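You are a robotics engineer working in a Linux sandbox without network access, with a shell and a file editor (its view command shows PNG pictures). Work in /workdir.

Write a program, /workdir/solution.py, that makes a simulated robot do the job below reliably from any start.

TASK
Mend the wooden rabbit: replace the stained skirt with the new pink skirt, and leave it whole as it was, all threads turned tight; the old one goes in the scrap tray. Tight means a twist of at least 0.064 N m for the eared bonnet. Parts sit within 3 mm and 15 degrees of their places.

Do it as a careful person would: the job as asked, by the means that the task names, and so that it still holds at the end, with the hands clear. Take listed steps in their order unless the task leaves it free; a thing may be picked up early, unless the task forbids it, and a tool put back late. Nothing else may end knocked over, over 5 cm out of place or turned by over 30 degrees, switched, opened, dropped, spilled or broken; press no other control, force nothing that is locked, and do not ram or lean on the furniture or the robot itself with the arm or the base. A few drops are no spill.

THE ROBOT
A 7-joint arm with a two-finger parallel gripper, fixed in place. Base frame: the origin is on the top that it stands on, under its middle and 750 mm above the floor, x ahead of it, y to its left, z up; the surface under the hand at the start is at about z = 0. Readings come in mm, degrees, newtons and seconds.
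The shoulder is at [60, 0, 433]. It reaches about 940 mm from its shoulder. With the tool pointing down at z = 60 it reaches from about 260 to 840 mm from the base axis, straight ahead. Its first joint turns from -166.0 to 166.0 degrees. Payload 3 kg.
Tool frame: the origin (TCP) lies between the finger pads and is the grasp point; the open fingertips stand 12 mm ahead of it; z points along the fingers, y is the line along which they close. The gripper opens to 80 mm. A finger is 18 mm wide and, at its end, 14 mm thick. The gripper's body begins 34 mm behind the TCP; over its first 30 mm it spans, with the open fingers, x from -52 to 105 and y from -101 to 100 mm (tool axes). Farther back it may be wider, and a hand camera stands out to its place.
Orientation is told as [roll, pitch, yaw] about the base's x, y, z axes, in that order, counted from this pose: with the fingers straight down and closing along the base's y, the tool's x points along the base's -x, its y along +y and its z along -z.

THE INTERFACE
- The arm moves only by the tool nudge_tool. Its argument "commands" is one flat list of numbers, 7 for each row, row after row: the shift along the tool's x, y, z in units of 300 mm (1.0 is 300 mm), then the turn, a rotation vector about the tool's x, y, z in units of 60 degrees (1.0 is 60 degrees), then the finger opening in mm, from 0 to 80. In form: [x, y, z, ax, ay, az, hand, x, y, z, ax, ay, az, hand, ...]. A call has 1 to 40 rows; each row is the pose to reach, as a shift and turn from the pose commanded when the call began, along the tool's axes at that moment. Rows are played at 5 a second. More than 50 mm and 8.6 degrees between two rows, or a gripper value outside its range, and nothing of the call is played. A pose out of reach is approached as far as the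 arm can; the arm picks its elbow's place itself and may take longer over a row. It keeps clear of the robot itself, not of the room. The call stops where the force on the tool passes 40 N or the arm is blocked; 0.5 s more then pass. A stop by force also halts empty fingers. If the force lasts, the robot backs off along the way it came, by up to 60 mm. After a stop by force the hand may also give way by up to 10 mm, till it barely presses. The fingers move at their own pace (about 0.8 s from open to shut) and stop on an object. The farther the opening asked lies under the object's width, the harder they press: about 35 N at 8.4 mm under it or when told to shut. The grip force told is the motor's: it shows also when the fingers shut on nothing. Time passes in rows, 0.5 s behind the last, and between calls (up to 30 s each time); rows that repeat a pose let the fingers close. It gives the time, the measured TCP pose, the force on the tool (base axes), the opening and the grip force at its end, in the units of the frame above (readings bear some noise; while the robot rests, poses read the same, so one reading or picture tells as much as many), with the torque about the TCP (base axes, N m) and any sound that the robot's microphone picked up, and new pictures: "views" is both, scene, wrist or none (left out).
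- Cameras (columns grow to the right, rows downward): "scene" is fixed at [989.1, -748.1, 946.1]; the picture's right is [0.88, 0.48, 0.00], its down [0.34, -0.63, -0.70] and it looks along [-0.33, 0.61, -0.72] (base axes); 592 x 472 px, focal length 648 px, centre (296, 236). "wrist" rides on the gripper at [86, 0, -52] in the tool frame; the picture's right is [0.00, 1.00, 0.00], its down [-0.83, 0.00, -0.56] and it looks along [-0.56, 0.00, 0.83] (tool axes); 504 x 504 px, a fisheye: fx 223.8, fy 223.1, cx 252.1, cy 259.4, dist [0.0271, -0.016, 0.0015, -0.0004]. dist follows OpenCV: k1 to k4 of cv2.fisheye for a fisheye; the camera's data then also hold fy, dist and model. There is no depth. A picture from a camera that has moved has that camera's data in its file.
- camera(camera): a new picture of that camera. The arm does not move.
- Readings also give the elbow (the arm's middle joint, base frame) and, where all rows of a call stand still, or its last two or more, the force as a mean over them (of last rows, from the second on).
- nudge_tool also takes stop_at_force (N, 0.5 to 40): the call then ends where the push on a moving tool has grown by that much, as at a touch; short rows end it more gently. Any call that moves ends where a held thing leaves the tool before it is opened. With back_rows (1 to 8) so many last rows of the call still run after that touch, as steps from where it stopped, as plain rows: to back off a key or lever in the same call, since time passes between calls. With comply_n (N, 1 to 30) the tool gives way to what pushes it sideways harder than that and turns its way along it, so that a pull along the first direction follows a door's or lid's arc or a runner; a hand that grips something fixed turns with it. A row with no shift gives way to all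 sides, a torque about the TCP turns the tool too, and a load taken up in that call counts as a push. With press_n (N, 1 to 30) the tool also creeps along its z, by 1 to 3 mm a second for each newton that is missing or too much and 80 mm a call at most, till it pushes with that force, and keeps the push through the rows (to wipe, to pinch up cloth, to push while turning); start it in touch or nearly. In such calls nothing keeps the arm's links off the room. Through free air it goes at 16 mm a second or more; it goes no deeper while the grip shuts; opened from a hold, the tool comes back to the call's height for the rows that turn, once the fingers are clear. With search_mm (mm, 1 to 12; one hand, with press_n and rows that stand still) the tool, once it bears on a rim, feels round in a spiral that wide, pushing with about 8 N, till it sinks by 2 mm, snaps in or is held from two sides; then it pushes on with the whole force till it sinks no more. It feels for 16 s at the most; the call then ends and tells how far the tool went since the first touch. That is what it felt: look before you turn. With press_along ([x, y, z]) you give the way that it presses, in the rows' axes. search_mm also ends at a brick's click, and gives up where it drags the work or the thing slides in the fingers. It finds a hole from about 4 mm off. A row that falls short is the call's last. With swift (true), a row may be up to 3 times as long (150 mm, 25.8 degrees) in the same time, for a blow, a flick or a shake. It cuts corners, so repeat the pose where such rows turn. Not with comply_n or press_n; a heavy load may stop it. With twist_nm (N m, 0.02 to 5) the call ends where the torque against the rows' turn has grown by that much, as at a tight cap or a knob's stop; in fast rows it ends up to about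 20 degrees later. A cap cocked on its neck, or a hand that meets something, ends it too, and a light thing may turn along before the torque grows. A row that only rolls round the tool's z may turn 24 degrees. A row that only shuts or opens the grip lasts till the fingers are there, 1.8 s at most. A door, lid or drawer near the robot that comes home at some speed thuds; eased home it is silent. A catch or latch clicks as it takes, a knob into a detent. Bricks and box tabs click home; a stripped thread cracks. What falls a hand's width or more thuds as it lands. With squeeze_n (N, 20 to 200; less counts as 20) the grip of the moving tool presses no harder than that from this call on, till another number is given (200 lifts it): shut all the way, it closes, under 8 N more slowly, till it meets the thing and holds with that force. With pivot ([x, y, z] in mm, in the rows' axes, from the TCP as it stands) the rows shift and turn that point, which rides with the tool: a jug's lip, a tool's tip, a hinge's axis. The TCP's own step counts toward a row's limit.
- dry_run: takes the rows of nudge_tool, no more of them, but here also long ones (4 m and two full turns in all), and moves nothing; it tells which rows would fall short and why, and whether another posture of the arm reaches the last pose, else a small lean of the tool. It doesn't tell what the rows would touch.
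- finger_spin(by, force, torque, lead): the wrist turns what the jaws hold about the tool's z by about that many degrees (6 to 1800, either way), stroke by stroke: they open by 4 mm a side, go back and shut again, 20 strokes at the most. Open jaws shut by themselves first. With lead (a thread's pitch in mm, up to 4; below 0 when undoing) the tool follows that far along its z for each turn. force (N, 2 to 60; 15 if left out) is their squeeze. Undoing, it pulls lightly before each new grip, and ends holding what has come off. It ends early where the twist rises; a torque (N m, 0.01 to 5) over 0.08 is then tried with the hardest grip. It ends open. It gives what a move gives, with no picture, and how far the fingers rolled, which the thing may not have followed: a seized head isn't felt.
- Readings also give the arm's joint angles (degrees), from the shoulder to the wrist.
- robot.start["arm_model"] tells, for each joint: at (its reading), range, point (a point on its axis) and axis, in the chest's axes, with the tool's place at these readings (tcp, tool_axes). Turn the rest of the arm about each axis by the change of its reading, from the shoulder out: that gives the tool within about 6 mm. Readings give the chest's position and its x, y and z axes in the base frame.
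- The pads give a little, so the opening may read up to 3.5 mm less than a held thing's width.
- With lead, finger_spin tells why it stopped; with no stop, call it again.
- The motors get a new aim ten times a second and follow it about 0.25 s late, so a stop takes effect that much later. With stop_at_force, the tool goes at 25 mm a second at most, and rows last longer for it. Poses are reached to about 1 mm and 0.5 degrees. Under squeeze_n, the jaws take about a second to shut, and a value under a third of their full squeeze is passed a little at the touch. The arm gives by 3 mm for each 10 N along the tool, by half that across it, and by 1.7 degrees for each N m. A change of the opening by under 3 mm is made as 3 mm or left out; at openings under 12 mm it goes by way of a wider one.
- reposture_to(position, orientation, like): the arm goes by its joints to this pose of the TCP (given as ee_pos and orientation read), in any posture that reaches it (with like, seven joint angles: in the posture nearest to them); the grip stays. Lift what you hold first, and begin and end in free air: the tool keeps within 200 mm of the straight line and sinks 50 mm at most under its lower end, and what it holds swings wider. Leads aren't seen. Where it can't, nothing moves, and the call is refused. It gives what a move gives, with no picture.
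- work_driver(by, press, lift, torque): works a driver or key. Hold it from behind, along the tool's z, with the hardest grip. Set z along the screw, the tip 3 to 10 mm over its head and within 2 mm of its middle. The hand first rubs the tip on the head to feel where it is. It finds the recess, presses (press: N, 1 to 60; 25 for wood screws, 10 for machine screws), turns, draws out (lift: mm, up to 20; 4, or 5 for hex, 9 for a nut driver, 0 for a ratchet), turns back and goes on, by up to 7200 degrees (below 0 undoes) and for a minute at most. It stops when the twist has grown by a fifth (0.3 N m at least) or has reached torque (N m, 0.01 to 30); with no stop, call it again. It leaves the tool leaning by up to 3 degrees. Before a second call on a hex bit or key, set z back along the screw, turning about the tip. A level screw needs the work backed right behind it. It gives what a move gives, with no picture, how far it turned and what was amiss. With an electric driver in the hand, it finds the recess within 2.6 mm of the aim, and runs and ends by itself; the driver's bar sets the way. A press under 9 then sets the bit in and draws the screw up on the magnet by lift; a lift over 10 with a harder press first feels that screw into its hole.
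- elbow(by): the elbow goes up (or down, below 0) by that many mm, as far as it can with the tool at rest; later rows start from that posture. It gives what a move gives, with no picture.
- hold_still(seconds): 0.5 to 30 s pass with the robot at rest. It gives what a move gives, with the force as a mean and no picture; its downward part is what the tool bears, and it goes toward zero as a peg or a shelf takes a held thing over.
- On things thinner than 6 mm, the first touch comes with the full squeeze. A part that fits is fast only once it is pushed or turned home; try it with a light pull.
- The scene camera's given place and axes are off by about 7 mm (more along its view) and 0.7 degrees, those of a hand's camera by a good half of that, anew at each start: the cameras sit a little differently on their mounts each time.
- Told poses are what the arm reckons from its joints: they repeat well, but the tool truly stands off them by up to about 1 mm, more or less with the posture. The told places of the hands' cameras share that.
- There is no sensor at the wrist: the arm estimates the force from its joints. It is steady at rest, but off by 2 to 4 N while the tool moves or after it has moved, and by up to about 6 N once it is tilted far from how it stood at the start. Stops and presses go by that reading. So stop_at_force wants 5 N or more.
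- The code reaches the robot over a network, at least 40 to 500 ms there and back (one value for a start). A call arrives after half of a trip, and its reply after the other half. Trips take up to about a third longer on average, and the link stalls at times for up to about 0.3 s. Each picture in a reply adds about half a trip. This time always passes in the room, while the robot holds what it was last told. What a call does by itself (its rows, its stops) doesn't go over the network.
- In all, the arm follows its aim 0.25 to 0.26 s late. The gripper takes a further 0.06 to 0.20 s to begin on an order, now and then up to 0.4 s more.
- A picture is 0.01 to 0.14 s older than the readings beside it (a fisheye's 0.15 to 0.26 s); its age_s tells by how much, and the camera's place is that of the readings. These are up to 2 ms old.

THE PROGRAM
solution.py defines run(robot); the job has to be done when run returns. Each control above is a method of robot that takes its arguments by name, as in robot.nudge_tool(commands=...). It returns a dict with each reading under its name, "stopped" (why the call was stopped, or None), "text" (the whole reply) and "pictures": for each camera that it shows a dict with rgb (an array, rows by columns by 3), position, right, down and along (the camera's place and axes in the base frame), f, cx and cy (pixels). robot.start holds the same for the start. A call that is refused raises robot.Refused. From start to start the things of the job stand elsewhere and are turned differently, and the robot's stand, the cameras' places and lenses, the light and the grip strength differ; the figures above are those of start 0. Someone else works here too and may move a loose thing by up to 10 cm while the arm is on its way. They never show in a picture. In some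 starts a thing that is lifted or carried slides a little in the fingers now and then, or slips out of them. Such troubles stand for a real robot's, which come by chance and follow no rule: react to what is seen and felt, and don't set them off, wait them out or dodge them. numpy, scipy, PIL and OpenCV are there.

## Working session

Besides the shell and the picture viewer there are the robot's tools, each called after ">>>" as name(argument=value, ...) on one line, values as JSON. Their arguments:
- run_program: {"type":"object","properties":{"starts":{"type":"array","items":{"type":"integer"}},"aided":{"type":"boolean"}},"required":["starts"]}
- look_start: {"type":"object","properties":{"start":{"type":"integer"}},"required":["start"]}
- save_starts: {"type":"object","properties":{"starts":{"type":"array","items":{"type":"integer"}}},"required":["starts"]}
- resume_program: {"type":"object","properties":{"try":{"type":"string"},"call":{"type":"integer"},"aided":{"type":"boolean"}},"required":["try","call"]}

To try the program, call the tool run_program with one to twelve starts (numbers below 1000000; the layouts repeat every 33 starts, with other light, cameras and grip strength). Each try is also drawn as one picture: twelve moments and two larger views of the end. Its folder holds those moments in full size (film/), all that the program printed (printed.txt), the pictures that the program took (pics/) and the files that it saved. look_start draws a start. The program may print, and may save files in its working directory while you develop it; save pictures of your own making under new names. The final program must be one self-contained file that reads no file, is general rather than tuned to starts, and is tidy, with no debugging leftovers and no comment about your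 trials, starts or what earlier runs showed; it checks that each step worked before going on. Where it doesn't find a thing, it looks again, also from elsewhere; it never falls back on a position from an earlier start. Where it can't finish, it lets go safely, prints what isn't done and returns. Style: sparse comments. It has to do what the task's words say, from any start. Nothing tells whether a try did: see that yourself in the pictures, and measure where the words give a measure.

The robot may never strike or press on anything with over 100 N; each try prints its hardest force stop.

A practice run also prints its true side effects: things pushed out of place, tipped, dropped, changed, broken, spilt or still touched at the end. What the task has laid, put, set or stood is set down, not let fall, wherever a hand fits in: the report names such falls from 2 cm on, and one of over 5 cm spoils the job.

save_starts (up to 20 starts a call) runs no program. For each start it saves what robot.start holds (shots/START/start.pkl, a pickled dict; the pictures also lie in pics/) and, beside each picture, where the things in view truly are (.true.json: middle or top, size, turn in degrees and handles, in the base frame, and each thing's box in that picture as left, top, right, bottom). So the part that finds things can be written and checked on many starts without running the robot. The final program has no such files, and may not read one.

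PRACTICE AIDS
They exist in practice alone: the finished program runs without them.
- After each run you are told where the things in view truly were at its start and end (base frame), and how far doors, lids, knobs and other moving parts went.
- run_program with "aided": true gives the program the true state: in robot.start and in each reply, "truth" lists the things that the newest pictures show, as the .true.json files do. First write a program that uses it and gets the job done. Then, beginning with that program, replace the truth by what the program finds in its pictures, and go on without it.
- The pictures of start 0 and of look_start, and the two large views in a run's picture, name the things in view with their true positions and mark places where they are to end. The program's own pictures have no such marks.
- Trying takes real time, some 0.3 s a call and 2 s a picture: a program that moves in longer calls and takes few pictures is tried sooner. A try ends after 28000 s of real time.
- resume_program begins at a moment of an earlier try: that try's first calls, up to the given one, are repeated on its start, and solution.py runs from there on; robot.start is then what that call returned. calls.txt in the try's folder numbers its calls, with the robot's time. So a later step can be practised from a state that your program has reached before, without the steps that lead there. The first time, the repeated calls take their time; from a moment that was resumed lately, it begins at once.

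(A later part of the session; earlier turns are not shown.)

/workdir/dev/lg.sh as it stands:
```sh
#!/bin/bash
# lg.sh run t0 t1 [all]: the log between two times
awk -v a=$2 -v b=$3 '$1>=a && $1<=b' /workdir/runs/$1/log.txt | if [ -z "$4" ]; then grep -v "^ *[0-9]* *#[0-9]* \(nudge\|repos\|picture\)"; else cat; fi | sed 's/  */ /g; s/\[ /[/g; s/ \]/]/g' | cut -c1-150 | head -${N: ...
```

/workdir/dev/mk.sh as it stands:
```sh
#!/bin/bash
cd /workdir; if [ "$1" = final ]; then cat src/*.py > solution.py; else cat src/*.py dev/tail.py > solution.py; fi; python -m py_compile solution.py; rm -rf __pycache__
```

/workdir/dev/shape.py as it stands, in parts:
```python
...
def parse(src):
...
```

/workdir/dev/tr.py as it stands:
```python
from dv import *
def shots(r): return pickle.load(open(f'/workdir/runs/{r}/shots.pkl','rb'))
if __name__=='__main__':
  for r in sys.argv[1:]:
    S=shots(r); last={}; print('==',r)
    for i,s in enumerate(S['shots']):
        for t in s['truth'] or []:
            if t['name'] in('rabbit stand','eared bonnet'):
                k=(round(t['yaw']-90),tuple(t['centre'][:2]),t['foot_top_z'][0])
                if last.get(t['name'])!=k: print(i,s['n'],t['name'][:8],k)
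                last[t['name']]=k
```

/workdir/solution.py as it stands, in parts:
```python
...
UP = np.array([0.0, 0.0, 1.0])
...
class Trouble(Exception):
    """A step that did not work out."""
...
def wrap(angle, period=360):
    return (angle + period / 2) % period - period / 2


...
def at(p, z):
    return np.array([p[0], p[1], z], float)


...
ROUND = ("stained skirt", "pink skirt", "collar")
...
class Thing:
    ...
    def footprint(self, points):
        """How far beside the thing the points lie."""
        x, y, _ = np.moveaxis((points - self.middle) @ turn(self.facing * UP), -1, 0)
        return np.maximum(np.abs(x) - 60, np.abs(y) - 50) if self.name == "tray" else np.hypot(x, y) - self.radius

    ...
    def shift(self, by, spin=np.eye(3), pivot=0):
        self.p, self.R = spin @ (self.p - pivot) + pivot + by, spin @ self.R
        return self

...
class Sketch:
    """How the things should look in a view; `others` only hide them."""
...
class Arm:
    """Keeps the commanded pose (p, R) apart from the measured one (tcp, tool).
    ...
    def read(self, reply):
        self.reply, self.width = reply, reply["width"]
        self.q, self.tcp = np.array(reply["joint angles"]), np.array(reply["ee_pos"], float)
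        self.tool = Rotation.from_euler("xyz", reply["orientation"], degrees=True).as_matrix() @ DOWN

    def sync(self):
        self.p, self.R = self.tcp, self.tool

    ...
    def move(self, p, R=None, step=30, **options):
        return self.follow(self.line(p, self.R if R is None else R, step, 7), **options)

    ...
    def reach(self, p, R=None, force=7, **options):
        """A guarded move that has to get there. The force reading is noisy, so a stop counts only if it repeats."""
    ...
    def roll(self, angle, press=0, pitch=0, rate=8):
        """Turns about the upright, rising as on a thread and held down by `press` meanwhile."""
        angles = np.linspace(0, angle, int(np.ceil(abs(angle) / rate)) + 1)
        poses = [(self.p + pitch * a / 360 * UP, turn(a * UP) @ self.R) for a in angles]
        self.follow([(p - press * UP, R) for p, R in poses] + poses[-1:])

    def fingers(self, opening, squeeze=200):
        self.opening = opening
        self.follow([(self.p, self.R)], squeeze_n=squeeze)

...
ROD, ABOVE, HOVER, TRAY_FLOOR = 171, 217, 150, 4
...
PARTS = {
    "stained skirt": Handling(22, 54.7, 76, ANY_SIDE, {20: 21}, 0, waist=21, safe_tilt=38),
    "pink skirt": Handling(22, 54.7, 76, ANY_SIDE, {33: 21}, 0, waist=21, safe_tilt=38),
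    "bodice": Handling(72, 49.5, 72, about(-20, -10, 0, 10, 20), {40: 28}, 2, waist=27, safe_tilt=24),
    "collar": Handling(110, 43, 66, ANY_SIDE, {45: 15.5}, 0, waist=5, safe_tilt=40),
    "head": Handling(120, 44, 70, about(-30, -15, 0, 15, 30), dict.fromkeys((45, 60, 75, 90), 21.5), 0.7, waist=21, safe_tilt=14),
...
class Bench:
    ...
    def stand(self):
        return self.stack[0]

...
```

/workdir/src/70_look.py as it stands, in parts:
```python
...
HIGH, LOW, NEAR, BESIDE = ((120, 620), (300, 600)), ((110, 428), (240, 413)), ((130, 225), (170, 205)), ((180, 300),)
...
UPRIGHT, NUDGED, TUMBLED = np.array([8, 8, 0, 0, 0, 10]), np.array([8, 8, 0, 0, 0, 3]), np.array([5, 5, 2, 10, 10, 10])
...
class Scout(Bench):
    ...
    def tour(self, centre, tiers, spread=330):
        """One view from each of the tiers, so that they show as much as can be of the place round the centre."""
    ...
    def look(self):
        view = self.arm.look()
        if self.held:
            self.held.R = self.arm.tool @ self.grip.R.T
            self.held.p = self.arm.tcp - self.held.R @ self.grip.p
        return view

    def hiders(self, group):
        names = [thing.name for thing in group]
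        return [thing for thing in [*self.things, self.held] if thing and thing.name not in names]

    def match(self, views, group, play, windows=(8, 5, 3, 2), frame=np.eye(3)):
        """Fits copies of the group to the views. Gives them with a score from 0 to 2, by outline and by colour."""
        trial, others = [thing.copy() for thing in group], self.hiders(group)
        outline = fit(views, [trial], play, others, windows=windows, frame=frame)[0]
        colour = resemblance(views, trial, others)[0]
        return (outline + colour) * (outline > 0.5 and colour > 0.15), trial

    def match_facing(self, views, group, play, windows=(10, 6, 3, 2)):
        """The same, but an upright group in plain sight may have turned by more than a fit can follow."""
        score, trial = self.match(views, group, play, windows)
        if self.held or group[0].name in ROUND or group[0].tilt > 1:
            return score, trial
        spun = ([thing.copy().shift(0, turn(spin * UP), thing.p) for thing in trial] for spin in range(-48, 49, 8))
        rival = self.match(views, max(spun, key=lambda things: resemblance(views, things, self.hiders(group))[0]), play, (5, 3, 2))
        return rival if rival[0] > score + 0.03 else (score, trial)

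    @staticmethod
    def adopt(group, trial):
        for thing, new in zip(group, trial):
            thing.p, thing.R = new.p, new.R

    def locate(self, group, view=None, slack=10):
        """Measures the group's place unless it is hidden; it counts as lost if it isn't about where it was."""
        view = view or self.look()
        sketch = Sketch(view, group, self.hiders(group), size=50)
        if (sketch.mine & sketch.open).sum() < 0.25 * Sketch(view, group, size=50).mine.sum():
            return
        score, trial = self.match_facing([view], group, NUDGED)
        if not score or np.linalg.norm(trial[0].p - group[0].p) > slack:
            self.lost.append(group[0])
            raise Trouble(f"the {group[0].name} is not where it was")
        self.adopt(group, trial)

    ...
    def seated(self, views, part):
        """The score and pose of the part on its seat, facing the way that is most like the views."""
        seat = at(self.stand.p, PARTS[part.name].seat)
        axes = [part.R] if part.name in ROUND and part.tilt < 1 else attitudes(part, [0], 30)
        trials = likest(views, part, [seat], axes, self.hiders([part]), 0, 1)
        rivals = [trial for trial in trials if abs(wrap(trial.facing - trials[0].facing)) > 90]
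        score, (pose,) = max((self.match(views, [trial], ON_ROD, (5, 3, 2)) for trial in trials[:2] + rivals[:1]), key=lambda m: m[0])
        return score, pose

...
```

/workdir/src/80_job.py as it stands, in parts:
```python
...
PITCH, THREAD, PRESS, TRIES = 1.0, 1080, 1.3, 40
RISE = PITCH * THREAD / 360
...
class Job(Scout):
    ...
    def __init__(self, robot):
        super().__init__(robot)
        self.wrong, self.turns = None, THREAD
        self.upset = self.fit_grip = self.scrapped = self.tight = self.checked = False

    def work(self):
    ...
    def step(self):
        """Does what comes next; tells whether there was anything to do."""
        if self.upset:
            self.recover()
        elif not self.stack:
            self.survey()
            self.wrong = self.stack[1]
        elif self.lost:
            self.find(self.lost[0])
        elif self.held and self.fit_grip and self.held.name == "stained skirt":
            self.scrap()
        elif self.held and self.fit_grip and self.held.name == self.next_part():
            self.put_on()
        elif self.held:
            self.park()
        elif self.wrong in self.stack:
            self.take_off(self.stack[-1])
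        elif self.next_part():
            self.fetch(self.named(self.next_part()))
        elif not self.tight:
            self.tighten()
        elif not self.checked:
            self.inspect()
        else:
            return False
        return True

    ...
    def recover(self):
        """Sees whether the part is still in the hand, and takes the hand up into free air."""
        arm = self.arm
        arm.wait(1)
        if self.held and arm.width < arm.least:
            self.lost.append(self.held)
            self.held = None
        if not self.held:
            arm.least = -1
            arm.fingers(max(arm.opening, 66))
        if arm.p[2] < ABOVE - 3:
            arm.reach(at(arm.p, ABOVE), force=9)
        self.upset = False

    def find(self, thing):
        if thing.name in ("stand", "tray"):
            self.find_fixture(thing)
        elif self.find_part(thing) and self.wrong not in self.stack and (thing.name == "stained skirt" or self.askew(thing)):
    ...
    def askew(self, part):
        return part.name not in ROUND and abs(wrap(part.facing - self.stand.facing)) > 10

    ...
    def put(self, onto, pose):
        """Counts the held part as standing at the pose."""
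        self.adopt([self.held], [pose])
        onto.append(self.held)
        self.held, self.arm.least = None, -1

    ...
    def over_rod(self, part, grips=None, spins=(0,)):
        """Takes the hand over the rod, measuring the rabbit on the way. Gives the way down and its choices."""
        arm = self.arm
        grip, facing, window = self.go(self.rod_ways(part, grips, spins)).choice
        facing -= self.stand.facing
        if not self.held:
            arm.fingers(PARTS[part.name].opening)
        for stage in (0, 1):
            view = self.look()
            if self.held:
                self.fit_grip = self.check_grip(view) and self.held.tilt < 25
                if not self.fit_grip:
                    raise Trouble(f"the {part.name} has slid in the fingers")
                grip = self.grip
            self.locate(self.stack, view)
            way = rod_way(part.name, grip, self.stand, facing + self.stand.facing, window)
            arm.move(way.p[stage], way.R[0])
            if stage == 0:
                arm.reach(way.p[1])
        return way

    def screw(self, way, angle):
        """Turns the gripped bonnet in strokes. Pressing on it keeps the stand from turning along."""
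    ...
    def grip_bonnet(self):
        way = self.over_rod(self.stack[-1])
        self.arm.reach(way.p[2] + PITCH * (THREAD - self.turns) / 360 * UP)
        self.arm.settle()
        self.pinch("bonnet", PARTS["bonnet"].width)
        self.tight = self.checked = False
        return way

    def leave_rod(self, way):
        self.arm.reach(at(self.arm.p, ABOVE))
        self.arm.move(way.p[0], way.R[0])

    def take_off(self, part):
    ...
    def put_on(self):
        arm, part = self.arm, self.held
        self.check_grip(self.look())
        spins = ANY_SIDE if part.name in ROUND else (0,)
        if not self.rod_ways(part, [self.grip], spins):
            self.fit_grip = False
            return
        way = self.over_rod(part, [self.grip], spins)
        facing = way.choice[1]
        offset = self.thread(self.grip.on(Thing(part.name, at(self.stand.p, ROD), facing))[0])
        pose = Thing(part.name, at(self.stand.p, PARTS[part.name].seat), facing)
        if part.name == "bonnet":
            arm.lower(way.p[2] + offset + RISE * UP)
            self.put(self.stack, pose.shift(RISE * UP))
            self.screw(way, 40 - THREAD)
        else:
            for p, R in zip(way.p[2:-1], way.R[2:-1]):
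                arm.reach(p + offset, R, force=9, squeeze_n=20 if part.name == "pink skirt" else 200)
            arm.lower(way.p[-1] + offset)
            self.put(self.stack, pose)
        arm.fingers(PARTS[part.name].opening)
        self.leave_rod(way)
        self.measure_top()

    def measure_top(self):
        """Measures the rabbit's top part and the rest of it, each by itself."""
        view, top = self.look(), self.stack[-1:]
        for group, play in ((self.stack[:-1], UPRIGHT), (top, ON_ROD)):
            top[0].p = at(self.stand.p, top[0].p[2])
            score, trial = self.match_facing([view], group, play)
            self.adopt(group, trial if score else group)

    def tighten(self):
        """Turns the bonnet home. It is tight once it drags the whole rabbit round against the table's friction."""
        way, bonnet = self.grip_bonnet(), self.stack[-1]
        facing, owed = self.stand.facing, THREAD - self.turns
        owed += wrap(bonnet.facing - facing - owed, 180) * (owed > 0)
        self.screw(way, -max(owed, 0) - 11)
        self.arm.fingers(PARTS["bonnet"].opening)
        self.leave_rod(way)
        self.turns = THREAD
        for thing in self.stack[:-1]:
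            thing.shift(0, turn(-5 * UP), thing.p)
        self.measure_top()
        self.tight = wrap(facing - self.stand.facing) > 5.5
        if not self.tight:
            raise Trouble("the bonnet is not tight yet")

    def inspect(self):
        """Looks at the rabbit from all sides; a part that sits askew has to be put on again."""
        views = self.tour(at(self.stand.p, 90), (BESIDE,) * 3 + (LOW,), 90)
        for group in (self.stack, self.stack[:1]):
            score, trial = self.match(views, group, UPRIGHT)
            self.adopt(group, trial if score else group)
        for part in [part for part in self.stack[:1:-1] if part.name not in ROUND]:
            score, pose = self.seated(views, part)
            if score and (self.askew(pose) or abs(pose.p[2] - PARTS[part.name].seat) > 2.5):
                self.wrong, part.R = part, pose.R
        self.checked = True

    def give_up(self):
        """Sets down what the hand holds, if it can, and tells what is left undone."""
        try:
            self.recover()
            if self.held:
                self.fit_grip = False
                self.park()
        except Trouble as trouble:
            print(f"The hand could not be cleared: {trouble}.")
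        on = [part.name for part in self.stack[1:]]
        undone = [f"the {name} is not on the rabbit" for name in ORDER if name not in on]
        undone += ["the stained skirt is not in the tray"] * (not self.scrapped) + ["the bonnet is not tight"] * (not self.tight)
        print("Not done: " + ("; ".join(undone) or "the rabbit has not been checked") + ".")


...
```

```bash
cd /workdir && N=70 dev/lg.sh 030_start7 795 905 all | cut -c1-135
```

```text
 795 #361 picture 61
 795 check_grip 1.52 0s bonnet at [681 -39 111] err [0.6 0.4 -0.4] f 60 df 1 tilt 0/0
 799 #362 repos 0 [629.2, 8.8, 365.4] F [-0.6, -1.9, -1.6] Tz 0.22 w 5.9 [-43 4 41 130 32 36 -109] 
 802 #363 repos 0 [466.2, -58.2, 217.4] F [0.4, -1.0, 0.0] Tz 0.33 w 5.9 [-100 -28 100 150 52 37 -56] 
 802 went way 0 of 12 cost 2.4 heading -169 dip 90 dq [0 1 0 0 -2 -1 1]
 803 #365 picture 62
 803 check_grip 1.56 0s bonnet at [466 -58 178] err [0.1 -0.2 0.6] f -79 df 0 tilt 1/1
 803 locate 1.64 0s stand at [408 -71 0] err [-0.1 -0.2 0.] f -78 df -1 tilt 0/0
 806 #366 nudge 1 [467.8, -59.4, 216.5] F [-0.8, 0.8, -0.3] Tz 0.47 w 5.9 [-101 -28 101 150 52 37 -56] 
 809 #367 nudge 12 f7 [408.7, -71.5, 216.7] F [0.7, -1.6, -0.8] Tz 0.35 w 5.9 [-87 -26 87 160 53 33 -59] 
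 810 #369 picture 63
 810 check_grip 1.56 0s bonnet at [409 -71 177] err [-0.2 -0.4 0.2] f -79 df -0 tilt 0/0
 810 locate 1.49 0s stand at [408 -71 0] err [0.1 0.1 0.] f -78 df -0 tilt 0/0
 813 #370 nudge 1 [408.9, -71.4, 217.6] F [-0.3, -1.3, -1.1] Tz 0.13 w 5.9 [-87 -26 87 160 53 34 -60] 
 813 THREAD held bonnet cpu 67
 814 #371 nudge 1 [407.6, -70.5, 217.5] F [-0.3, -2.0, -0.3] Tz 0.22 w 5.9 [-86 -26 86 161 54 32 -60] 
 815 #372 nudge 1 [407.6, -70.5, 214.8] F [-0.1, -1.7, 0.9] Tz 0.28 w 5.9 [-87 -25 88 161 54 32 -60] 
 818 #373 nudge 10 f5 [407.6, -71.0, 203.3] F [0.3, -2.7, 1.1] Tz 0.27 w 5.9 [-92 -24 94 160 55 29 -62] stopped in row 9: FSTOP
 820 #374 nudge 14 f5 [408.4, -71.5, 203.1] F [-0.6, -1.2, 0.7] Tz 0.33 w 5.9 [-93 -24 94 160 55 29 -62] stopped in row 3: FSTOP
 825 #375 nudge 22 [407.7, -71.0, 202.8] F [0.9, -2.5, -1.3] Tz 0.26 w 5.9 [-91 -50 95 157 76 52 86] 
 827 #376 nudge 1 [407.6, -70.5, 202.6] F [0.2, -0.3, 0.1] Tz 0.39 w 50.2 [-91 -49 95 157 76 52 86] 
 830 #377 nudge 11 [407.6, -70.9, 202.6] F [-0.2, -0.4, 0.5] Tz 0.2 w 50.2 [-93 -20 93 161 50 26 -78] 
 832 #378 nudge 1 [407.8, -71.2, 202.7] F [0.7, -2.1, 1.0] Tz 0.23 w 5.9 [-93 -20 93 161 50 26 -78] 
 838 #379 nudge 25 [407.5, -71.1, 202.1] F [-0.8, -3.3, 0.8] Tz 0.31 w 5.9 [-91 -50 95 157 76 52 86] 
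 840 #380 nudge 1 [407.4, -70.7, 202.0] F [0.0, -0.4, -0.5] Tz 0.43 w 50.2 [-91 -50 95 157 76 52 86] 
 843 #381 nudge 11 [407.2, -71.1, 202.3] F [-0.1, -1.4, 0.6] Tz 0.26 w 50.2 [-93 -20 93 161 51 27 -79] 
 845 #382 nudge 1 [407.3, -71.4, 202.2] F [1.1, -2.9, 0.4] Tz 0.25 w 5.9 [-93 -20 94 161 51 27 -79] 
 851 #383 nudge 25 [407.7, -71.4, 201.7] F [0.1, -2.2, 0.1] Tz 0.27 w 5.9 [-91 -50 95 157 76 52 86] 
 853 #384 nudge 1 [407.1, -71.3, 201.6] F [0.2, -0.2, 0.1] Tz 0.12 w 49.6 [-91 -50 95 157 76 52 86] 
 856 #385 nudge 11 [407.4, -71.5, 201.9] F [-0.5, -1.0, 0.0] Tz 0.08 w 49.6 [-93 -21 94 161 51 27 -80] 
 858 #386 nudge 1 [407.5, -71.6, 201.8] F [-0.2, -2.0, -0.1] Tz 0.05 w 5.9 [-94 -21 94 161 51 27 -80] 
 864 #387 nudge 25 [407.5, -71.3, 201.4] F [3.3, -0.9, 0.1] Tz 0.3 w 5.9 [-91 -50 95 157 76 52 86] 
 865 #388 nudge 1 [407.6, -71.2, 201.2] F [0.9, -0.9, -0.2] Tz 0.27 w 50.2 [-91 -50 95 157 76 52 86] 
 869 #389 nudge 11 [407.7, -71.4, 201.3] F [-0.4, 0.2, -0.6] Tz 0.12 w 50.2 [-94 -21 94 161 51 27 -79] 
 870 #390 nudge 1 [407.7, -71.3, 201.3] F [-0.1, -0.7, -0.4] Tz 0.13 w 5.9 [-94 -21 94 161 51 27 -79] 
 877 #391 nudge 25 [407.5, -71.3, 200.8] F [-0.5, -2.2, -0.2] Tz 0.09 w 5.9 [-91 -50 95 157 76 52 86] 
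 878 #392 nudge 1 [407.7, -71.3, 200.6] F [-1.0, -1.3, -0.2] Tz 0.11 w 49.6 [-91 -50 95 157 76 52 86] 
 882 #393 nudge 11 [407.5, -70.9, 200.7] F [-0.6, -0.4, -0.3] Tz 0.3 w 49.6 [-94 -22 95 160 53 27 -80] 
 883 #394 nudge 1 [407.7, -71.1, 200.7] F [0.3, -2.9, -0.1] Tz 0.16 w 5.9 [-94 -22 95 160 53 27 -80] 
 889 #395 nudge 22 [407.6, -71.4, 200.2] F [0.0, -2.6, 0.1] Tz 0.29 w 5.9 [-92 -48 95 157 75 50 66] 
 890 #396 nudge 1 [407.6, -71.3, 200.1] F [-0.9, -1.0, 0.0] Tz 0.29 w 50.4 [-92 -48 95 157 76 50 66] 
 892 #397 nudge 4 f7 [407.0, -70.9, 217.3] F [-0.9, 0.0, -1.0] Tz 0.1 w 50.4 [-88 -49 91 158 72 52 68] 
 897 #398 nudge 20 [465.6, -57.8, 217.6] F [-1.9, -1.5, 0.6] Tz 0.12 w 50.4 [-100 -25 100 151 48 34 -54] 
 899 #400 picture 64
 899 match1 1.66 mv [0.3 -0.2 0.] stand at [408 -71 0] err [0.4 1. 0.] f -78 df 2 tilt 0/0
 899 match1 1.68 mv [-0.2 0.1 0.] stand at [408 -71 0] err [0.2 1. 0.] f -78 df 19 tilt 0/0
 899 match1 0.99 mv [-0.4 -0.2 -0.6] bonnet at [408 -71 161] err [-0. 0.8 -0.5] f 80 df -120 tilt 0/0
 899 match1 1.13 mv [-0.1 -0.1 0.4] bonnet at [408 -71 161] err [-0.1 0.6 -0.1] f 80 df -170 tilt 0/0
 899 TIGHTEN cpu 67
 902 #401 repos 0 [467.8, -71.0, 217.0] F [-0.9, -0.5, 0.3] Tz 0.26 w 50.4 [-101 -33 100 149 57 40 -50] 
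 902 went way 0 of 14 cost 1.5 heading -180 dip 90 dq [0 2 0 0 -1 -1 1]
 903 #402 nudge 1 [467.9, -70.9, 217.0] F [-0.9, -0.7, 0.6] Tz 0.3 w 50.4 [-101 -33 100 149 57 40 -50] 
 904 #404 picture 65
 904 locate 1.32 0s stand at [408 -71 0] err [0.2 1.1 0.] f -78 df -6 tilt 0/0
```

```bash
cd /workdir && cd dev && python tr.py 030_start7 | head -50; cat ../src/10_kin.py | head -5; ls ../runs/030_start7 | head -20
```

```text
== 030_start7
0 1 rabbit s (-82, (408.0, -72.0), 0.0)
0 1 eared bo (-82, (408.0, -72.0), 161.0)
10 67 rabbit s (-78, (408.0, -71.0), 0.0)
10 67 eared bo (-42, (408.0, -72.0), 178.0)
11 71 eared bo (-82, (467.0, -64.0), 177.0)
12 75 eared bo (60, (680.0, -41.0), 111.0)
13 83 eared bo (60, (680.0, -41.0), 0.0)
61 361 eared bo (60, (680.0, -40.0), 111.0)
62 365 eared bo (-79, (466.0, -58.0), 177.0)
63 369 eared bo (-79, (409.0, -71.0), 177.0)
64 400 rabbit s (-78, (408.0, -72.0), 0.0)
64 400 eared bo (80, (408.0, -72.0), 161.0)
67 418 rabbit s (-78, (408.0, -71.0), 0.0)
67 418 eared bo (71, (408.0, -71.0), 161.0)
74 473 rabbit s (-78, (407.0, -71.0), 0.0)
74 473 eared bo (-249, (407.0, -70.0), 178.0)
75 477 eared bo (71, (464.0, -90.0), 178.0)
77 487 eared bo (-165, (305.0, 5.0), 112.0)
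78 495 eared bo (-165, (305.0, 3.0), 0.0)
81 511 eared bo (-165, (305.0, 3.0), 111.0)
82 520 eared bo (-79, (465.0, -59.0), 177.0)
83 524 eared bo (-78, (408.0, -71.0), 178.0)
84 555 rabbit s (-78, (408.0, -71.0), 0.0)
84 555 eared bo (83, (408.0, -71.0), 161.0)
87 573 eared bo (74, (408.0, -71.0), 161.0)
90 593 eared bo (65, (408.0, -71.0), 161.0)
93 613 eared bo (56, (408.0, -71.0), 161.0)
96 634 eared bo (45, (408.0, -71.0), 161.0)
99 654 eared bo (36, (408.0, -71.0), 161.0)
102 675 eared bo (27, (408.0, -71.0), 161.0)
105 695 eared bo (18, (408.0, -71.0), 161.0)
112 752 rabbit s (-75, (407.0, -69.0), 0.0)
112 752 eared bo (58, (407.0, -70.0), 177.0)
113 756 eared bo (18, (426.0, -127.0), 177.0)
114 760 eared bo (-150, (439.0, 49.0), 110.0)
115 768 eared bo (-150, (440.0, 49.0), 0.0)
146 966 eared bo (-150, (441.0, 50.0), 111.0)
147 972 eared bo (-255, (304.0, 65.0), 111.0)
148 980 eared bo (-255, (305.0, 65.0), 0.0)
151 996 eared bo (-255, (305.0, 66.0), 111.0)
152 1003 eared bo (-77, (467.0, -53.0), 178.0)
153 1007 eared bo (-76, (408.0, -69.0), 179.0)
154 1042 rabbit s (-78, (407.0, -70.0), 0.0)
154 1042 eared bo (-35, (407.0, -70.0), 161.0)
157 1060 rabbit s (-84, (407.0, -70.0), 0.0)
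157 1060 eared bo (-84, (407.0, -70.0), 161.0)


# ---------------------------------------------------------------- the arm's shape and reach

# Spheres (joints before it, x, y, z, radius) with the arm straight up, from the shoulder.
calls.txt
film
film.png
log.txt
pics
printed.txt
shots.pkl
solution.py
```

```bash
cd /workdir && grep -n "#10[0-4][0-9] " runs/030_start7/log.txt | sed 's/  */ /g; s/\[ /[/g' | cut -d: -f2- | cut -c1-125 | sed -n 8,42p; cat dev/x1.py
```

```text
 2130 #1009 nudge 1 [405.9, -69.7, 217.6] F [0.0, 0.5, -0.4] Tz 0.23 w 5.9 [-16 -5 5 165 1 21 -26] 
 2131 #1010 nudge 1 [406.2, -69.8, 215.5] F [-0.5, 0.6, 0.3] Tz 0.27 w 5.9 [-16 -5 5 164 1 20 -26] 
 2134 #1011 nudge 10 f5 [405.9, -69.3, 203.0] F [-2.0, -1.3, 0.4] Tz 0.4 w 5.9 [-16 -2 4 164 0 18 -26] stopped in row 10: FST
 2136 #1012 nudge 13 f5 [405.7, -69.4, 202.9] F [-0.6, -0.7, -0.1] Tz 0.43 w 5.9 [-16 -2 4 164 0 18 -26] stopped in row 3: FS
 2138 #1013 nudge 7 [405.8, -68.7, 203.0] F [-0.2, 1.1, -0.4] Tz 0.33 w 5.9 [-17 -2 6 164 0 18 14] 
 2140 #1014 nudge 1 [405.9, -69.3, 202.7] F [0.1, 0.5, 0.0] Tz 0.47 w 49.6 [-17 -2 6 164 0 18 14] 
 2143 #1015 nudge 11 [405.6, -69.0, 202.8] F [0.1, -0.6, -0.2] Tz 0.51 w 49.6 [-8 -2 -4 165 -1 17 -165] 
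 2145 #1016 nudge 1 [405.7, -68.8, 202.8] F [0.9, 0.8, -0.2] Tz 0.52 w 5.9 [-8 -2 -4 165 -1 17 -165] 
 2151 #1017 nudge 25 [406.8, -69.6, 202.7] F [2.4, -2.2, 3.4] Tz 0.27 w 5.9 [-13 -2 2 164 0 17 15] 
 2153 #1018 nudge 1 [407.3, -70.1, 202.5] F [-0.1, -0.6, 0.5] Tz 0.42 w 49.6 [-13 -2 2 164 0 18 15] 
 2157 #1019 nudge 11 [406.4, -69.2, 202.0] F [-1.2, 0.9, -0.4] Tz 0.23 w 49.6 [-5 -2 -6 165 -1 17 -165] 
 2158 #1020 nudge 1 [406.2, -69.6, 201.8] F [-1.6, -1.0, 0.0] Tz 0.21 w 5.9 [-5 -2 -6 165 -1 17 -165] 
 2164 #1021 nudge 25 [406.3, -68.9, 201.8] F [0.6, -1.5, 1.3] Tz 0.25 w 5.9 [-11 -2 -1 164 -1 17 16] 
 2166 #1022 nudge 1 [406.4, -69.1, 201.6] F [-0.9, 0.3, 0.4] Tz 0.31 w 49.6 [-11 -2 -1 164 -1 18 15] 
 2170 #1023 nudge 11 [405.7, -69.2, 201.4] F [-0.5, -0.2, 0.9] Tz 0.25 w 49.6 [-3 -2 -8 165 -2 17 -164] 
 2171 #1024 nudge 1 [406.1, -69.6, 201.3] F [-2.0, -2.7, 1.9] Tz 0.26 w 5.9 [-3 -2 -8 165 -2 16 -164] 
 2177 #1025 nudge 25 [406.3, -69.5, 201.2] F [1.6, -1.3, 1.3] Tz 0.18 w 5.9 [-9 -2 -3 164 -1 17 15] 
 2179 #1026 nudge 1 [405.8, -69.8, 201.0] F [-0.1, -0.7, 0.9] Tz 0.26 w 50.2 [-9 -2 -3 164 -1 17 15] 
 2182 #1027 nudge 11 [405.6, -68.8, 201.1] F [-0.1, -0.8, 0.7] Tz 0.4 w 50.2 [-2 -2 -10 165 -2 16 -164] 
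 2184 #1028 nudge 1 [405.4, -69.3, 200.9] F [-1.1, -2.8, 0.5] Tz 0.33 w 5.9 [-2 -2 -10 165 -2 16 -164] 
 2190 #1029 nudge 25 [406.5, -69.2, 201.0] F [0.5, -2.0, 0.5] Tz 0.12 w 5.9 [-7 -2 -4 164 -2 17 16] 
 2192 #1030 nudge 1 [406.3, -69.4, 200.9] F [-0.6, 0.0, 0.6] Tz 0.35 w 50.2 [-7 -2 -4 165 -1 17 15] 
 2195 #1031 nudge 11 [406.1, -68.9, 200.7] F [-0.9, -0.3, 0.3] Tz 0.33 w 50.2 [-1 -2 -11 165 -3 16 -163] 
 2197 #1032 nudge 1 [405.8, -69.5, 200.2] F [-1.6, -1.8, 0.3] Tz 0.24 w 5.9 [-1 -2 -11 165 -3 16 -163] 
 2203 #1033 nudge 25 [406.1, -69.5, 200.0] F [0.8, -1.8, 1.5] Tz 0.03 w 5.9 [-6 -1 -6 164 -2 17 16] 
 2205 #1034 nudge 1 [405.9, -69.3, 199.7] F [-0.9, 0.1, 0.8] Tz 0.05 w 50.0 [-6 -1 -6 164 -2 17 16] 
 2208 #1035 nudge 11 [406.3, -68.9, 200.1] F [-1.1, -0.4, 0.9] Tz 0.26 w 50.0 [0 -2 -11 165 -2 16 -164] 
 2210 #1036 nudge 1 [406.2, -69.3, 200.1] F [-2.3, -2.1, 0.7] Tz 0.3 w 5.9 [0 -2 -11 165 -3 16 -164] 
 2214 #1037 nudge 15 [406.6, -69.4, 200.0] F [0.8, -1.7, 0.9] Tz 0.18 w 5.9 [-3 -1 -9 164 -3 17 -63] 
 2215 #1038 nudge 1 [406.8, -69.7, 199.7] F [-0.1, 0.4, 0.7] Tz 0.15 w 50.0 [-3 -1 -9 164 -3 17 -64] 
 2217 #1039 nudge 4 f7 [406.2, -68.8, 216.6] F [0.1, -0.2, -1.7] Tz 0.12 w 50.0 [-3 -5 -9 165 -4 20 -63] 
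 2219 #1040 nudge 6 [464.6, -53.9, 217.7] F [-1.8, -0.4, 0.2] Tz 0.35 w 50.0 [-2 2 -5 155 -1 24 -21] 
 2221 #1042 picture 154
 2224 #1043 repos 0 [442.1, -21.1, 216.9] F [-0.6, -1.9, 0.1] Tz 0.29 w 50.0 [0 -1 -3 159 -1 22 -57] 
 2226 #1044 nudge 1 [442.2, -21.3, 216.9] F [-0.4, -1.9, 0.4] Tz 0.3 w 50.0 [0 -1 -3 159 -1 22 -57] 


def run(robot):
    arm = Arm.__new__(Arm); arm.robot=robot; arm.opening=0; arm.least=-1; arm.read(robot.start); arm.sync()
    def tell(tag):
        r=robot.camera(camera="wrist")
        print(tag,arm.tcp[2],arm.reply['force'],[(t['name'][:8],t['yaw'],t['foot_top_z'][0]) for t in r['truth'] if t['name'] in('rabbit stand','eared bonnet')])
    tell('start')
    arm.roll(125,LIFT,1); tell('1065')
    arm.roll(15,0,1,3); tell('1080')
    arm.roll(10,0,1,3); tell('1090')
    arm.roll(25,0,1,3); tell('1115')
    for k in range(3):
        arm.fingers(50); arm.roll(-175,-LIFT,rate=20); arm.fingers(0); tell('regrip')
        arm.roll(175,LIFT,0); tell('+175')
    arm.move(arm.p+2*UP,step=1); tell('up2')
    arm.move(arm.p+12*UP,step=2); tell('up14')
LIFT=-2.2
```

```bash
cd /workdir && cat > dev/x2.py <<'EOF'


def run(robot):
    arm = Arm.__new__(Arm); arm.robot=robot; arm.opening=0; arm.least=-1; arm.read(robot.start); arm.sync()
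    def tell(tag):
        r=robot.camera(camera="wrist")
        print(tag,np.round(arm.tcp,1),np.round(arm.reply['orientation'],1),np.round(arm.q),[(t['name'][:8],t['yaw'],t['foot_top_z'][0]) for t in r['truth'] if t['name'] in('rabbit stand','eared bonnet')])
    tell('start')
    for opening,rate in ((50,20),(50,8),(80,20),(80,12)):
        arm.fingers(opening); tell('open %d'%opening)
        arm.roll(180,rate=rate); tell('back rate %d'%rate)
        arm.fingers(0); tell('shut')
        arm.roll(-180,1.3,1); tell('stroke')
EOF
cat src/*.py dev/x2.py > solution.py
```

```text
(no output)
```

>>> resume_program(try="030_start7", call=375, aided=true)

```text
start 7: the program ran to its end; ended at 895 s after 33 calls; force stops 0; side effects: bunny hat is still touched; picture: runs/031_start7/film.png
truly, at the start (base frame, mm): rabbit stand middle [408.0, -72.0, 86.0], turned 8.0 degrees; pink skirt middle [395.0, 54.0, 25.0], turned -40.0 degrees; blue bodice middle [409.0, -76.0, 91.0], turned 8.0 degrees; ruff collar middle [408.0, -72.0, 115.0], turned 8.0 degrees; wooden rabbit head middle [409.0, -76.0, 140.0], turned 8.0 degrees; eared bonnet middle [408.0, -72.0, 194.0], turned 8.0 degrees; stained skirt middle [408.0, -72.0, 47.0], turned 8.0 degrees; scrap tray top [575.0, -10.0, 4.0], turned 0.0 degrees
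truly, at the end (base frame, mm): rabbit stand middle [407.0, -71.0, 86.0], turned 12.0 degrees; pink skirt middle [407.0, -72.0, 47.0], turned 21.0 degrees; blue bodice middle [409.0, -75.0, 91.0], turned 12.0 degrees; ruff collar middle [408.0, -72.0, 115.0], turned -2.0 degrees; wooden rabbit head middle [408.0, -75.0, 140.0], turned 11.0 degrees; eared bonnet middle [407.0, -71.0, 195.0], turned -148.0 degrees; stained skirt middle [566.0, -26.0, 29.0], turned -30.0 degrees; scrap tray top [575.0, -10.0, 4.0], turned 0.0 degrees; scrap tray middle [575.0, -10.0, 11.0], turned 0.0 degrees; ball of yarn middle [451.0, 202.0, 49.0], turned -173.0 degrees; ball of yarn middle [603.0, 223.0, 55.0], turned 9.0 degrees; wicker basket middle [520.0, 260.0, 43.0], turned -172.0 degrees
truly, parts that move: far doll arm turns from -40 (shut) to 170 (open) degrees: 0 at the start, 0 to 0 on the way, 0 at the end
start [407.8 -71.  202.8] [ 1.00e-01 -1.00e-01 -1.48e+02] [-91. -50.  95. 157.  76.  52.  86.] [('rabbit s', 12.0, 0.0), ('eared bo', -148.0, 163.0)]
open 50 [407.8 -71.2 202.6] [  -0.3    0.  -147.8] [-91. -49.  95. 157.  76.  52.  86.] [('rabbit s', 12.0, 0.0), ('eared bo', -148.0, 163.0)]
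back rate 20 [407.5 -70.9 202.7] [ 0.6  0.1 32.2] [-93. -20.  93. 160.  49.  28. -78.] [('rabbit s', 12.0, 0.0), ('eared bo', -148.0, 163.0)]
shut [407.8 -71.4 202.7] [ 0.4  0.  32.3] [-93. -20.  93. 161.  50.  27. -79.] [('rabbit s', 12.0, 0.0), ('eared bo', -148.0, 163.0)]
stroke [407.6 -70.9 202. ] [-1.000e-01  1.000e-01 -1.476e+02] [-91. -50.  95. 157.  76.  52.  86.] [('rabbit s', 12.0, 0.0), ('eared bo', 33.0, 163.0)]
open 50 [407.7 -71.  201.9] [-2.00e-01  1.00e-01 -1.48e+02] [-91. -50.  95. 157.  76.  52.  86.] [('rabbit s', 12.0, 0.0), ('eared bo', 32.0, 163.0)]
back rate 8 [407.5 -70.6 202.7] [ 0.4 -0.1 32.2] [-93. -20.  93. 161.  50.  27. -79.] [('rabbit s', 12.0, 0.0), ('eared bo', 32.0, 163.0)]
shut [407.8 -70.9 202.7] [ 0.3 -0.1 32.1] [-93. -20.  93. 161.  50.  27. -78.] [('rabbit s', 12.0, 0.0), ('eared bo', 32.0, 163.0)]
stroke [407.2 -71.4 201.8] [   0.     0.  -147.7] [-91. -49.  95. 157.  76.  51.  86.] [('rabbit s', 12.0, 0.0), ('eared bo', -148.0, 162.0)]
open 80 [407.1 -70.6 202. ] [   0.     0.  -147.7] [-91. -49.  95. 157.  76.  51.  86.] [('rabbit s', 12.0, 0.0), ('eared bo', -148.0, 162.0)]
back rate 20 [407.5 -70.9 202. ] [ 0.6  0.  32.3] [-94. -20.  94. 160.  50.  28. -79.] [('rabbit s', 12.0, 0.0), ('eared bo', -148.0, 162.0)]
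shut [407.7 -71.1 201.8] [ 0.5  0.  32.1] [-94. -20.  94. 160.  50.  28. -79.] [('rabbit s', 12.0, 0.0), ('eared bo', -148.0, 162.0)]
stroke [407.8 -71.  201.3] [-1.000e-01  1.000e-01 -1.477e+02] [-91. -50.  95. 157.  76.  52.  86.] [('rabbit s', 12.0, 0.0), ('eared bo', 32.0, 162.0)]
open 80 [407.8 -71.3 201. ] [-1.000e-01  1.000e-01 -1.477e+02] [-91. -50.  95. 157.  76.  52.  86.] [('rabbit s', 12.0, 0.0), ('eared bo', 32.0, 162.0)]
back rate 12 [407.7 -70.9 201.5] [ 0.6 -0.2 32.3] [-94. -21.  94. 160.  52.  28. -80.] [('rabbit s', 12.0, 0.0), ('eared bo', 32.0, 162.0)]
shut [407.8 -70.8 201.5] [ 0.5 -0.2 32.3] [-94. -21.  94. 160.  52.  28. -80.] [('rabbit s', 12.0, 0.0), ('eared bo', 32.0, 162.0)]
stroke [406.9 -71.  201.1] [   0.     0.  -147.7] [-91. -50.  95. 157.  76.  52.  86.] [('rabbit s', 12.0, 0.0), ('eared bo', -148.0, 161.0)]
```

```bash
cd /workdir && cat src/40_plan.py; sed -n 1,40p src/10_kin.py
```

```text
# ---------------------------------------------------------------- choosing postures

@dataclass
class Way:
    """Poses for the hand to follow from free air, with the arm's postures along them."""
    choice: object
    cost: float
    p: np.ndarray
    R: np.ndarray
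    q: np.ndarray = None


def tightness(gap):
    return 8 * np.exp(-np.maximum(gap, 0) / 10)


def between(values, count=3):
    """The values along axis 1 with further ones in between."""
    steps = np.arange((values.shape[1] - 1) * count + 1) / count
    return np.einsum("ij,nj...->ni...", np.maximum(1 - np.abs(steps[:, None] - np.arange(values.shape[1])), 0), values)


class Planner:
    def __init__(self, arm, room):
        self.arm, self.kin, self.room = arm, arm.kin, room

    def clearance(self, q, things, opening=80, handled=()):
        """How far the arm stays from the room, the things and itself. The hand may be near `handled` things."""
        centres, radii = self.kin.spheres(q, opening)
        links, hand = slice(4, len(LINK_SPHERES)), slice(len(LINK_SPHERES), None)
        arm = self.room.gaps(centres[:, links], radii[links], [*things, *handled])
        return np.min([np.minimum(arm, centres[:, links, 2] - radii[links]).min(1) - 5,
                       self.room.gaps(centres[:, hand], radii[hand], things).min(1),
                       self.kin.self_gap(centres, radii) - 8], 0)

    def rank(self, ways, things, opening=80, handled=(), load=0, limit=50):
        """Gives the ways postures and sorts them by room and reach; drops those that can't be gone."""
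        if not ways:
            return []
        costs, p, R = (np.array([getattr(way, key) for way in ways], float) for key in ("cost", "p", "R"))
        hand = np.vstack([hand_spheres(opening), (0, 0, 0, load)])
        wrists = np.linalg.norm(p - 215 * R[..., 2] - self.kin.shoulder, axis=-1)
        strain = np.exp((wrists.max(1) - 690) / 30) + np.exp((280 - wrists.min(1)) / 50)
        picks = np.argsort(costs + strain)[:25 * limit]
        gaps = self.room.gaps(between(p[picks, :, None] + hand[:, :3] @ R[picks].swapaxes(-1, -2)), hand[:, 3], things)
        gaps = gaps.min((1, 2))
        order = np.argsort((costs + strain)[picks] + tightness(gaps) + 1e6 * (gaps <= 2))[:min(limit, (gaps > 2).sum())]
        if not len(order):
            return []
        count, mid, picks = p.shape[1], p.shape[1] // 2, picks[order]
        seeds = np.concatenate([self.kin.seeds(p[picks, mid]), np.tile(self.arm.q, (len(picks), 1, 1))], 1)
        picks, gaps = np.repeat(picks, seeds.shape[1]), np.repeat(gaps[order], seeds.shape[1])
        q = np.zeros((len(picks), count, 7))
        q[:, mid], good = self.kin.inverse(p[picks, mid], R[picks, mid], seeds.reshape(-1, 7), settle=22)
        for i in [*range(mid + 1, count), *range(mid - 1, -1, -1), None]:
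            picks, gaps, q = picks[good], gaps[good], q[good]
            if not len(picks):
                return []
            if i is not None:
                q[:, i], good = self.kin.inverse(p[picks, i], R[picks, i], q[:, i - np.sign(i - mid)])
        gaps = np.minimum(gaps, self.clearance(q.reshape(-1, 7), things, opening, handled).reshape(-1, count).min(1))
        margins = self.kin.margin(q).min(1)
        costs = (costs[picks] + tightness(gaps) + 8 * np.exp(-margins / 7) + np.abs(q[:, 0] - self.arm.q)[:, :6].max(1) / 120
                 + np.abs(np.diff(q[..., :6], axis=1)).max(-1, initial=0).sum(1) / 150)
        return [replace(ways[picks[i]], cost=costs[i], p=p[picks[i]], R=R[picks[i]], q=q[i])
                for i in np.argsort(costs) if gaps[i] > 2 and margins[i] > 3]

    def sweep(self, way):
        """Spheres (x, y, z, radius) that the arm fills near the table on this way."""
        centres, radii = self.kin.spheres(between(way.q[None])[0], 76)
        spheres = np.dstack([centres, np.broadcast_to(radii, centres.shape[:2])]).reshape(-1, 4)
        return spheres[spheres[:, 2] - spheres[:, 3] < 110]

    def route(self, goal, things, load=0, inland=False):
        """Postures that lead clear of everything to the goal, or None.

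        A load reaches that far round the TCP; with `inland` it is kept over the bare table."""
        begin = self.arm.q

        def room_at(q):
            tcp = self.kin.forward(q)[0]
            gaps = [self.clearance(q, things), self.room.gaps(tcp, load, things), tcp[:, 2] - 70]
            return np.min(gaps + [self.room.inland[self.room.cells(tcp)] + 10] * inland, 0)

        def room_on(a, b):
            return room_at(np.linspace(a, b, 20, axis=-2)[..., 1:-1, :].reshape(-1, 7)).reshape(-1, 18).min(1)

        def length(a, b):
            return np.linalg.norm(a - b, axis=-1)

        wanted = min(20, room_at(np.array([begin, goal])).min() - 1)
        if room_on(begin, goal)[0] >= wanted:
            return [goal]
        spread = np.linspace(8, 45, 300)[:, None] * np.random.default_rng(0).normal(size=(3, 300, 7))
        vias = np.vstack([(begin + goal) / 2 + spread[0], begin + spread[1] / 2, goal + spread[2] / 2])
        vias = np.clip(vias, self.kin.limits[:, 0] + 8, self.kin.limits[:, 1] - 8)
        vias = vias[room_at(vias) > 35]
        vias = vias[np.argsort(length(begin, vias) + length(vias, goal))[:250]]
        if not len(vias):
            return None
        outward, inward = room_on(begin, vias) >= wanted, room_on(vias, goal) >= wanted
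        if (outward & inward).any():
            return [vias[outward & inward][0], goal]
        first, second = (vias[i] for i in np.nonzero(outward[:, None] & inward))
        picks = np.argsort(length(begin, first) + 2 * length(first, second) + length(second, goal))[:250]
        picks = picks[room_on(first[picks], second[picks]) >= wanted] if len(picks) else picks
        return [first[picks[0]], second[picks[0]], goal] if len(picks) else None


# ---------------------------------------------------------------- the arm's shape and reach

# Spheres (joints before it, x, y, z, radius) with the arm straight up, from the shoulder.
LINK_SPHERES = np.array([
    (0, -30, 0, -270, 95), (0, 0, 0, -170, 70), (1, 0, -30, -80, 65), (1, 0, -65, 0, 65),
    (2, 0, 65, 0, 65), (2, 0, 25, 90, 65), (2, 0, 0, 170, 62), (3, 20, 15, 240, 62),
    (3, 82, 55, 316, 58), (4, 82, -55, 316, 58), (4, 20, -15, 390, 60), (5, 0, 0, 470, 60),
    (5, 0, 40, 530, 50), (5, 0, 75, 590, 38), (5, 0, 80, 640, 42), (5, 0, 80, 700, 52),
    (6, 0, 0, 700, 54), (6, -45, 0, 700, 52), (6, -88, 0, 660, 50), (6, -88, 0, 715, 50),
    (7, -88, 0, 775, 47)], float)
PALM_SPHERES = np.array(
    [(0, y, z, 24) for y in np.linspace(-82, 82, 7) for z in (-54, -82)]
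    + [(-41, 0, -57, 17), (-41, 0, -76, 17), (93, 0, -63, 21), (60, 0, -82, 12),
       (-14, -66, -116, 24), (14, -66, -116, 24)], float)


def hand_spheres(opening):
    half = opening / 2
    fingers = [(0, s * (half + y), z, r) for s in (-1, 1) for y, z, r in ((7, 3, 11), (9, -11, 12), (15, -25, 13))]
    return np.vstack([PALM_SPHERES, fingers])


class Kinematics:
    """Works on many postures at once; angles in degrees."""

    def __init__(self, start):
        model = start["arm_model"]
        axes, origin = np.array(start["chest axes"]).T, np.array(start["chest position"])
        self.limits = np.array(model["range"])
        self.points = np.array(model["point"]) @ axes.T + origin
        self.axes = unit(np.array(model["axis"]) @ axes.T)
        self.tcp, self.tool = axes @ model["tcp"] + origin, axes @ np.array(model["tool_axes"]).T
        tcp, tool, points, axes = self.forward(-np.array([model["at"]]))
        self.tcp, self.tool, self.points, self.axes = tcp[0], tool[0], points[0], axes[0]
        self.shoulder = self.points[1]

    def frames(self, q):
        R, t = [np.tile(np.eye(3), (len(q), 1, 1))], [np.zeros((len(q), 3))]
```

```bash
cd /workdir && python - <<'EOF'
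import re
p='src/70_look.py'; s=open(p).read()
a=s.index('    def match_facing'); b=s.index('    @staticmethod\n    def adopt')
s=s[:a]+s[b:]
s=s.replace("score, trial = self.match_facing([view], group, NUDGED)","score, trial = self.match([view], group, NUDGED, (10, 6, 3, 2))")
s=s.replace("        seat = at(self.stand.p, PARTS[part.name].seat)\n        axes","        seat = part.p if part is self.stand else at(self.stand.p, PARTS[part.name].seat)\n        axes")
open(p,'w').write(s)
p='src/80_job.py'; s=open(p).read()
s=s.replace("""        self.upset = self.fit_grip = self.scrapped = self.tight = self.checked = False
""","""        self.upset = self.fit_grip = self.scrapped = self.tight = self.unchecked = False
""")
s=s.replace("""        elif self.wrong in self.stack:
            self.take_off""","""        elif self.unchecked:
            self.inspect()
        elif self.wrong in self.stack:
            self.take_off""")
s=s.replace("""        elif not self.checked:
            self.inspect()
""","")
s=s.replace("""        if arm.p[2] < ABOVE - 3:
            arm.reach(at(arm.p, ABOVE), force=9)
        self.upset = False
""","""        self.upset = False
        clear = max([ABOVE] + [thing.p[2] + thing.height + 20 for thing in self.stack if thing.footprint(arm.p) < 50])
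        if arm.p[2] < clear - 3:
            arm.reach(at(arm.p, clear), force=9)
""")
s=s.replace("self.tight = self.checked = False\n        return way","self.tight, self.unchecked = False, True\n        return way")
s=s.replace("""        self.arm.reach(at(self.arm.p, ABOVE))
        self.arm.move(way.p[0], way.R[0])
""","""        arm = self.arm
        arm.reach(at(arm.p, ABOVE))
        arm.move(arm.p, way.R[0])
        arm.move(way.p[0])
""")
s=s.replace("""            self.put(self.stack, pose.shift(RISE * UP))
""","""            self.put(self.stack, pose.shift(RISE * UP))
            self.turns, self.unchecked = 0, True
""")
a=s.index('        self.measure_top()\n\n    def measure_top'); b=s.index('    def give_up')
s=s[:a]+'''
    def tighten(self):
        """Turns the bonnet home. It is tight once it drags the whole rabbit round against the table's friction."""
        bonnet, facing, owed = self.stack[-1], self.stand.facing, THREAD - self.turns
        owed += wrap(bonnet.facing - facing - owed, 180)
        owed += 180 * (owed < -16)
        self.turns = THREAD - owed
        way = self.grip_bonnet()
        self.screw(way, 40 - owed if owed > 60 else -max(owed, 0) - 11)
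        self.arm.fingers(PARTS["bonnet"].opening)
        self.leave_rod(way)
        self.inspect()
        self.tight = owed <= 60 and wrap(facing - self.stand.facing) > 5.5
        if not self.tight:
            raise Trouble("the bonnet is not tight yet")
        if self.askew(bonnet) and self.wrong not in self.stack:
            self.wrong = bonnet

    def inspect(self):
        """Measures the rabbit from all sides; a part that sits askew or too high has to be put on again."""
        views = self.tour(at(self.stand.p, 90), (BESIDE,) * 3 + (LOW,), 90)
        self.locate(self.stack, views)
        for part in [part for part in self.stack if part.name not in ROUND]:
            score, pose = self.seated(views, part)
            if score:
                part.R = pose.R
                if part.name in ("bodice", "head") and self.wrong not in self.stack:
                    self.wrong = part if self.askew(part) or abs(pose.p[2] - PARTS[part.name].seat) > 2.5 else None
        self.unchecked = False

'''+s[b:]
s=s.replace("            self.locate(self.stack, view)\n","            self.locate(self.stack, [view])\n")
open(p,'w').write(s)
p='src/70_look.py'; s=open(p).read()
s=s.replace('''    def locate(self, group, view=None, slack=10):
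        """Measures the group's place unless it is hidden; it counts as lost if it isn't about where it was."""
        view = view or self.look()
        sketch = Sketch(view, group, self.hiders(group), size=50)
        if (sketch.mine & sketch.open).sum() < 0.25 * Sketch(view, group, size=50).mine.sum():
            return
        score, trial = self.match([view], group, NUDGED, (10, 6, 3, 2))
''','''    def shows(self, view, group):
        sketch = Sketch(view, group, self.hiders(group), size=50)
        return (sketch.mine & sketch.open).sum() > 0.25 * Sketch(view, group, size=50).mine.sum()

    def locate(self, group, views=None, slack=10):
        """Measures the group's place unless it is hidden; it counts as lost if it isn't about where it was."""
        views = [view for view in views or [self.look()] if self.shows(view, group)]
        if not views:
            return
        score, trial = self.match(views, group, NUDGED, (10, 6, 3, 2))
''')
open(p,'w').write(s)
EOF
grep -n "checked\|measure_top\|match_facing" src/*.py; dev/mk.sh; python -c "import ast;ast.parse(open('solution.py').read())"; sed -n '/def put_on/,/def tighten/p' src/80_job.py | tail -12
```

```text
src/80_job.py:16:        self.upset = self.fit_grip = self.scrapped = self.tight = self.unchecked = False
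src/80_job.py:46:        elif self.unchecked:
src/80_job.py:220:        self.tight, self.unchecked = False, True
src/80_job.py:276:            self.turns, self.unchecked = 0, True
src/80_job.py:313:        self.unchecked = False
src/80_job.py:327:        print("Not done: " + ("; ".join(undone) or "the rabbit has not been checked") + ".")
            self.put(self.stack, pose.shift(RISE * UP))
            self.turns, self.unchecked = 0, True
            self.screw(way, 40 - THREAD)
        else:
            for p, R in zip(way.p[2:-1], way.R[2:-1]):
                arm.reach(p + offset, R, force=9, squeeze_n=20 if part.name == "pink skirt" else 200)
            arm.lower(way.p[-1] + offset)
            self.put(self.stack, pose)
        arm.fingers(PARTS[part.name].opening)
        self.leave_rod(way)

    def tighten(self):
```

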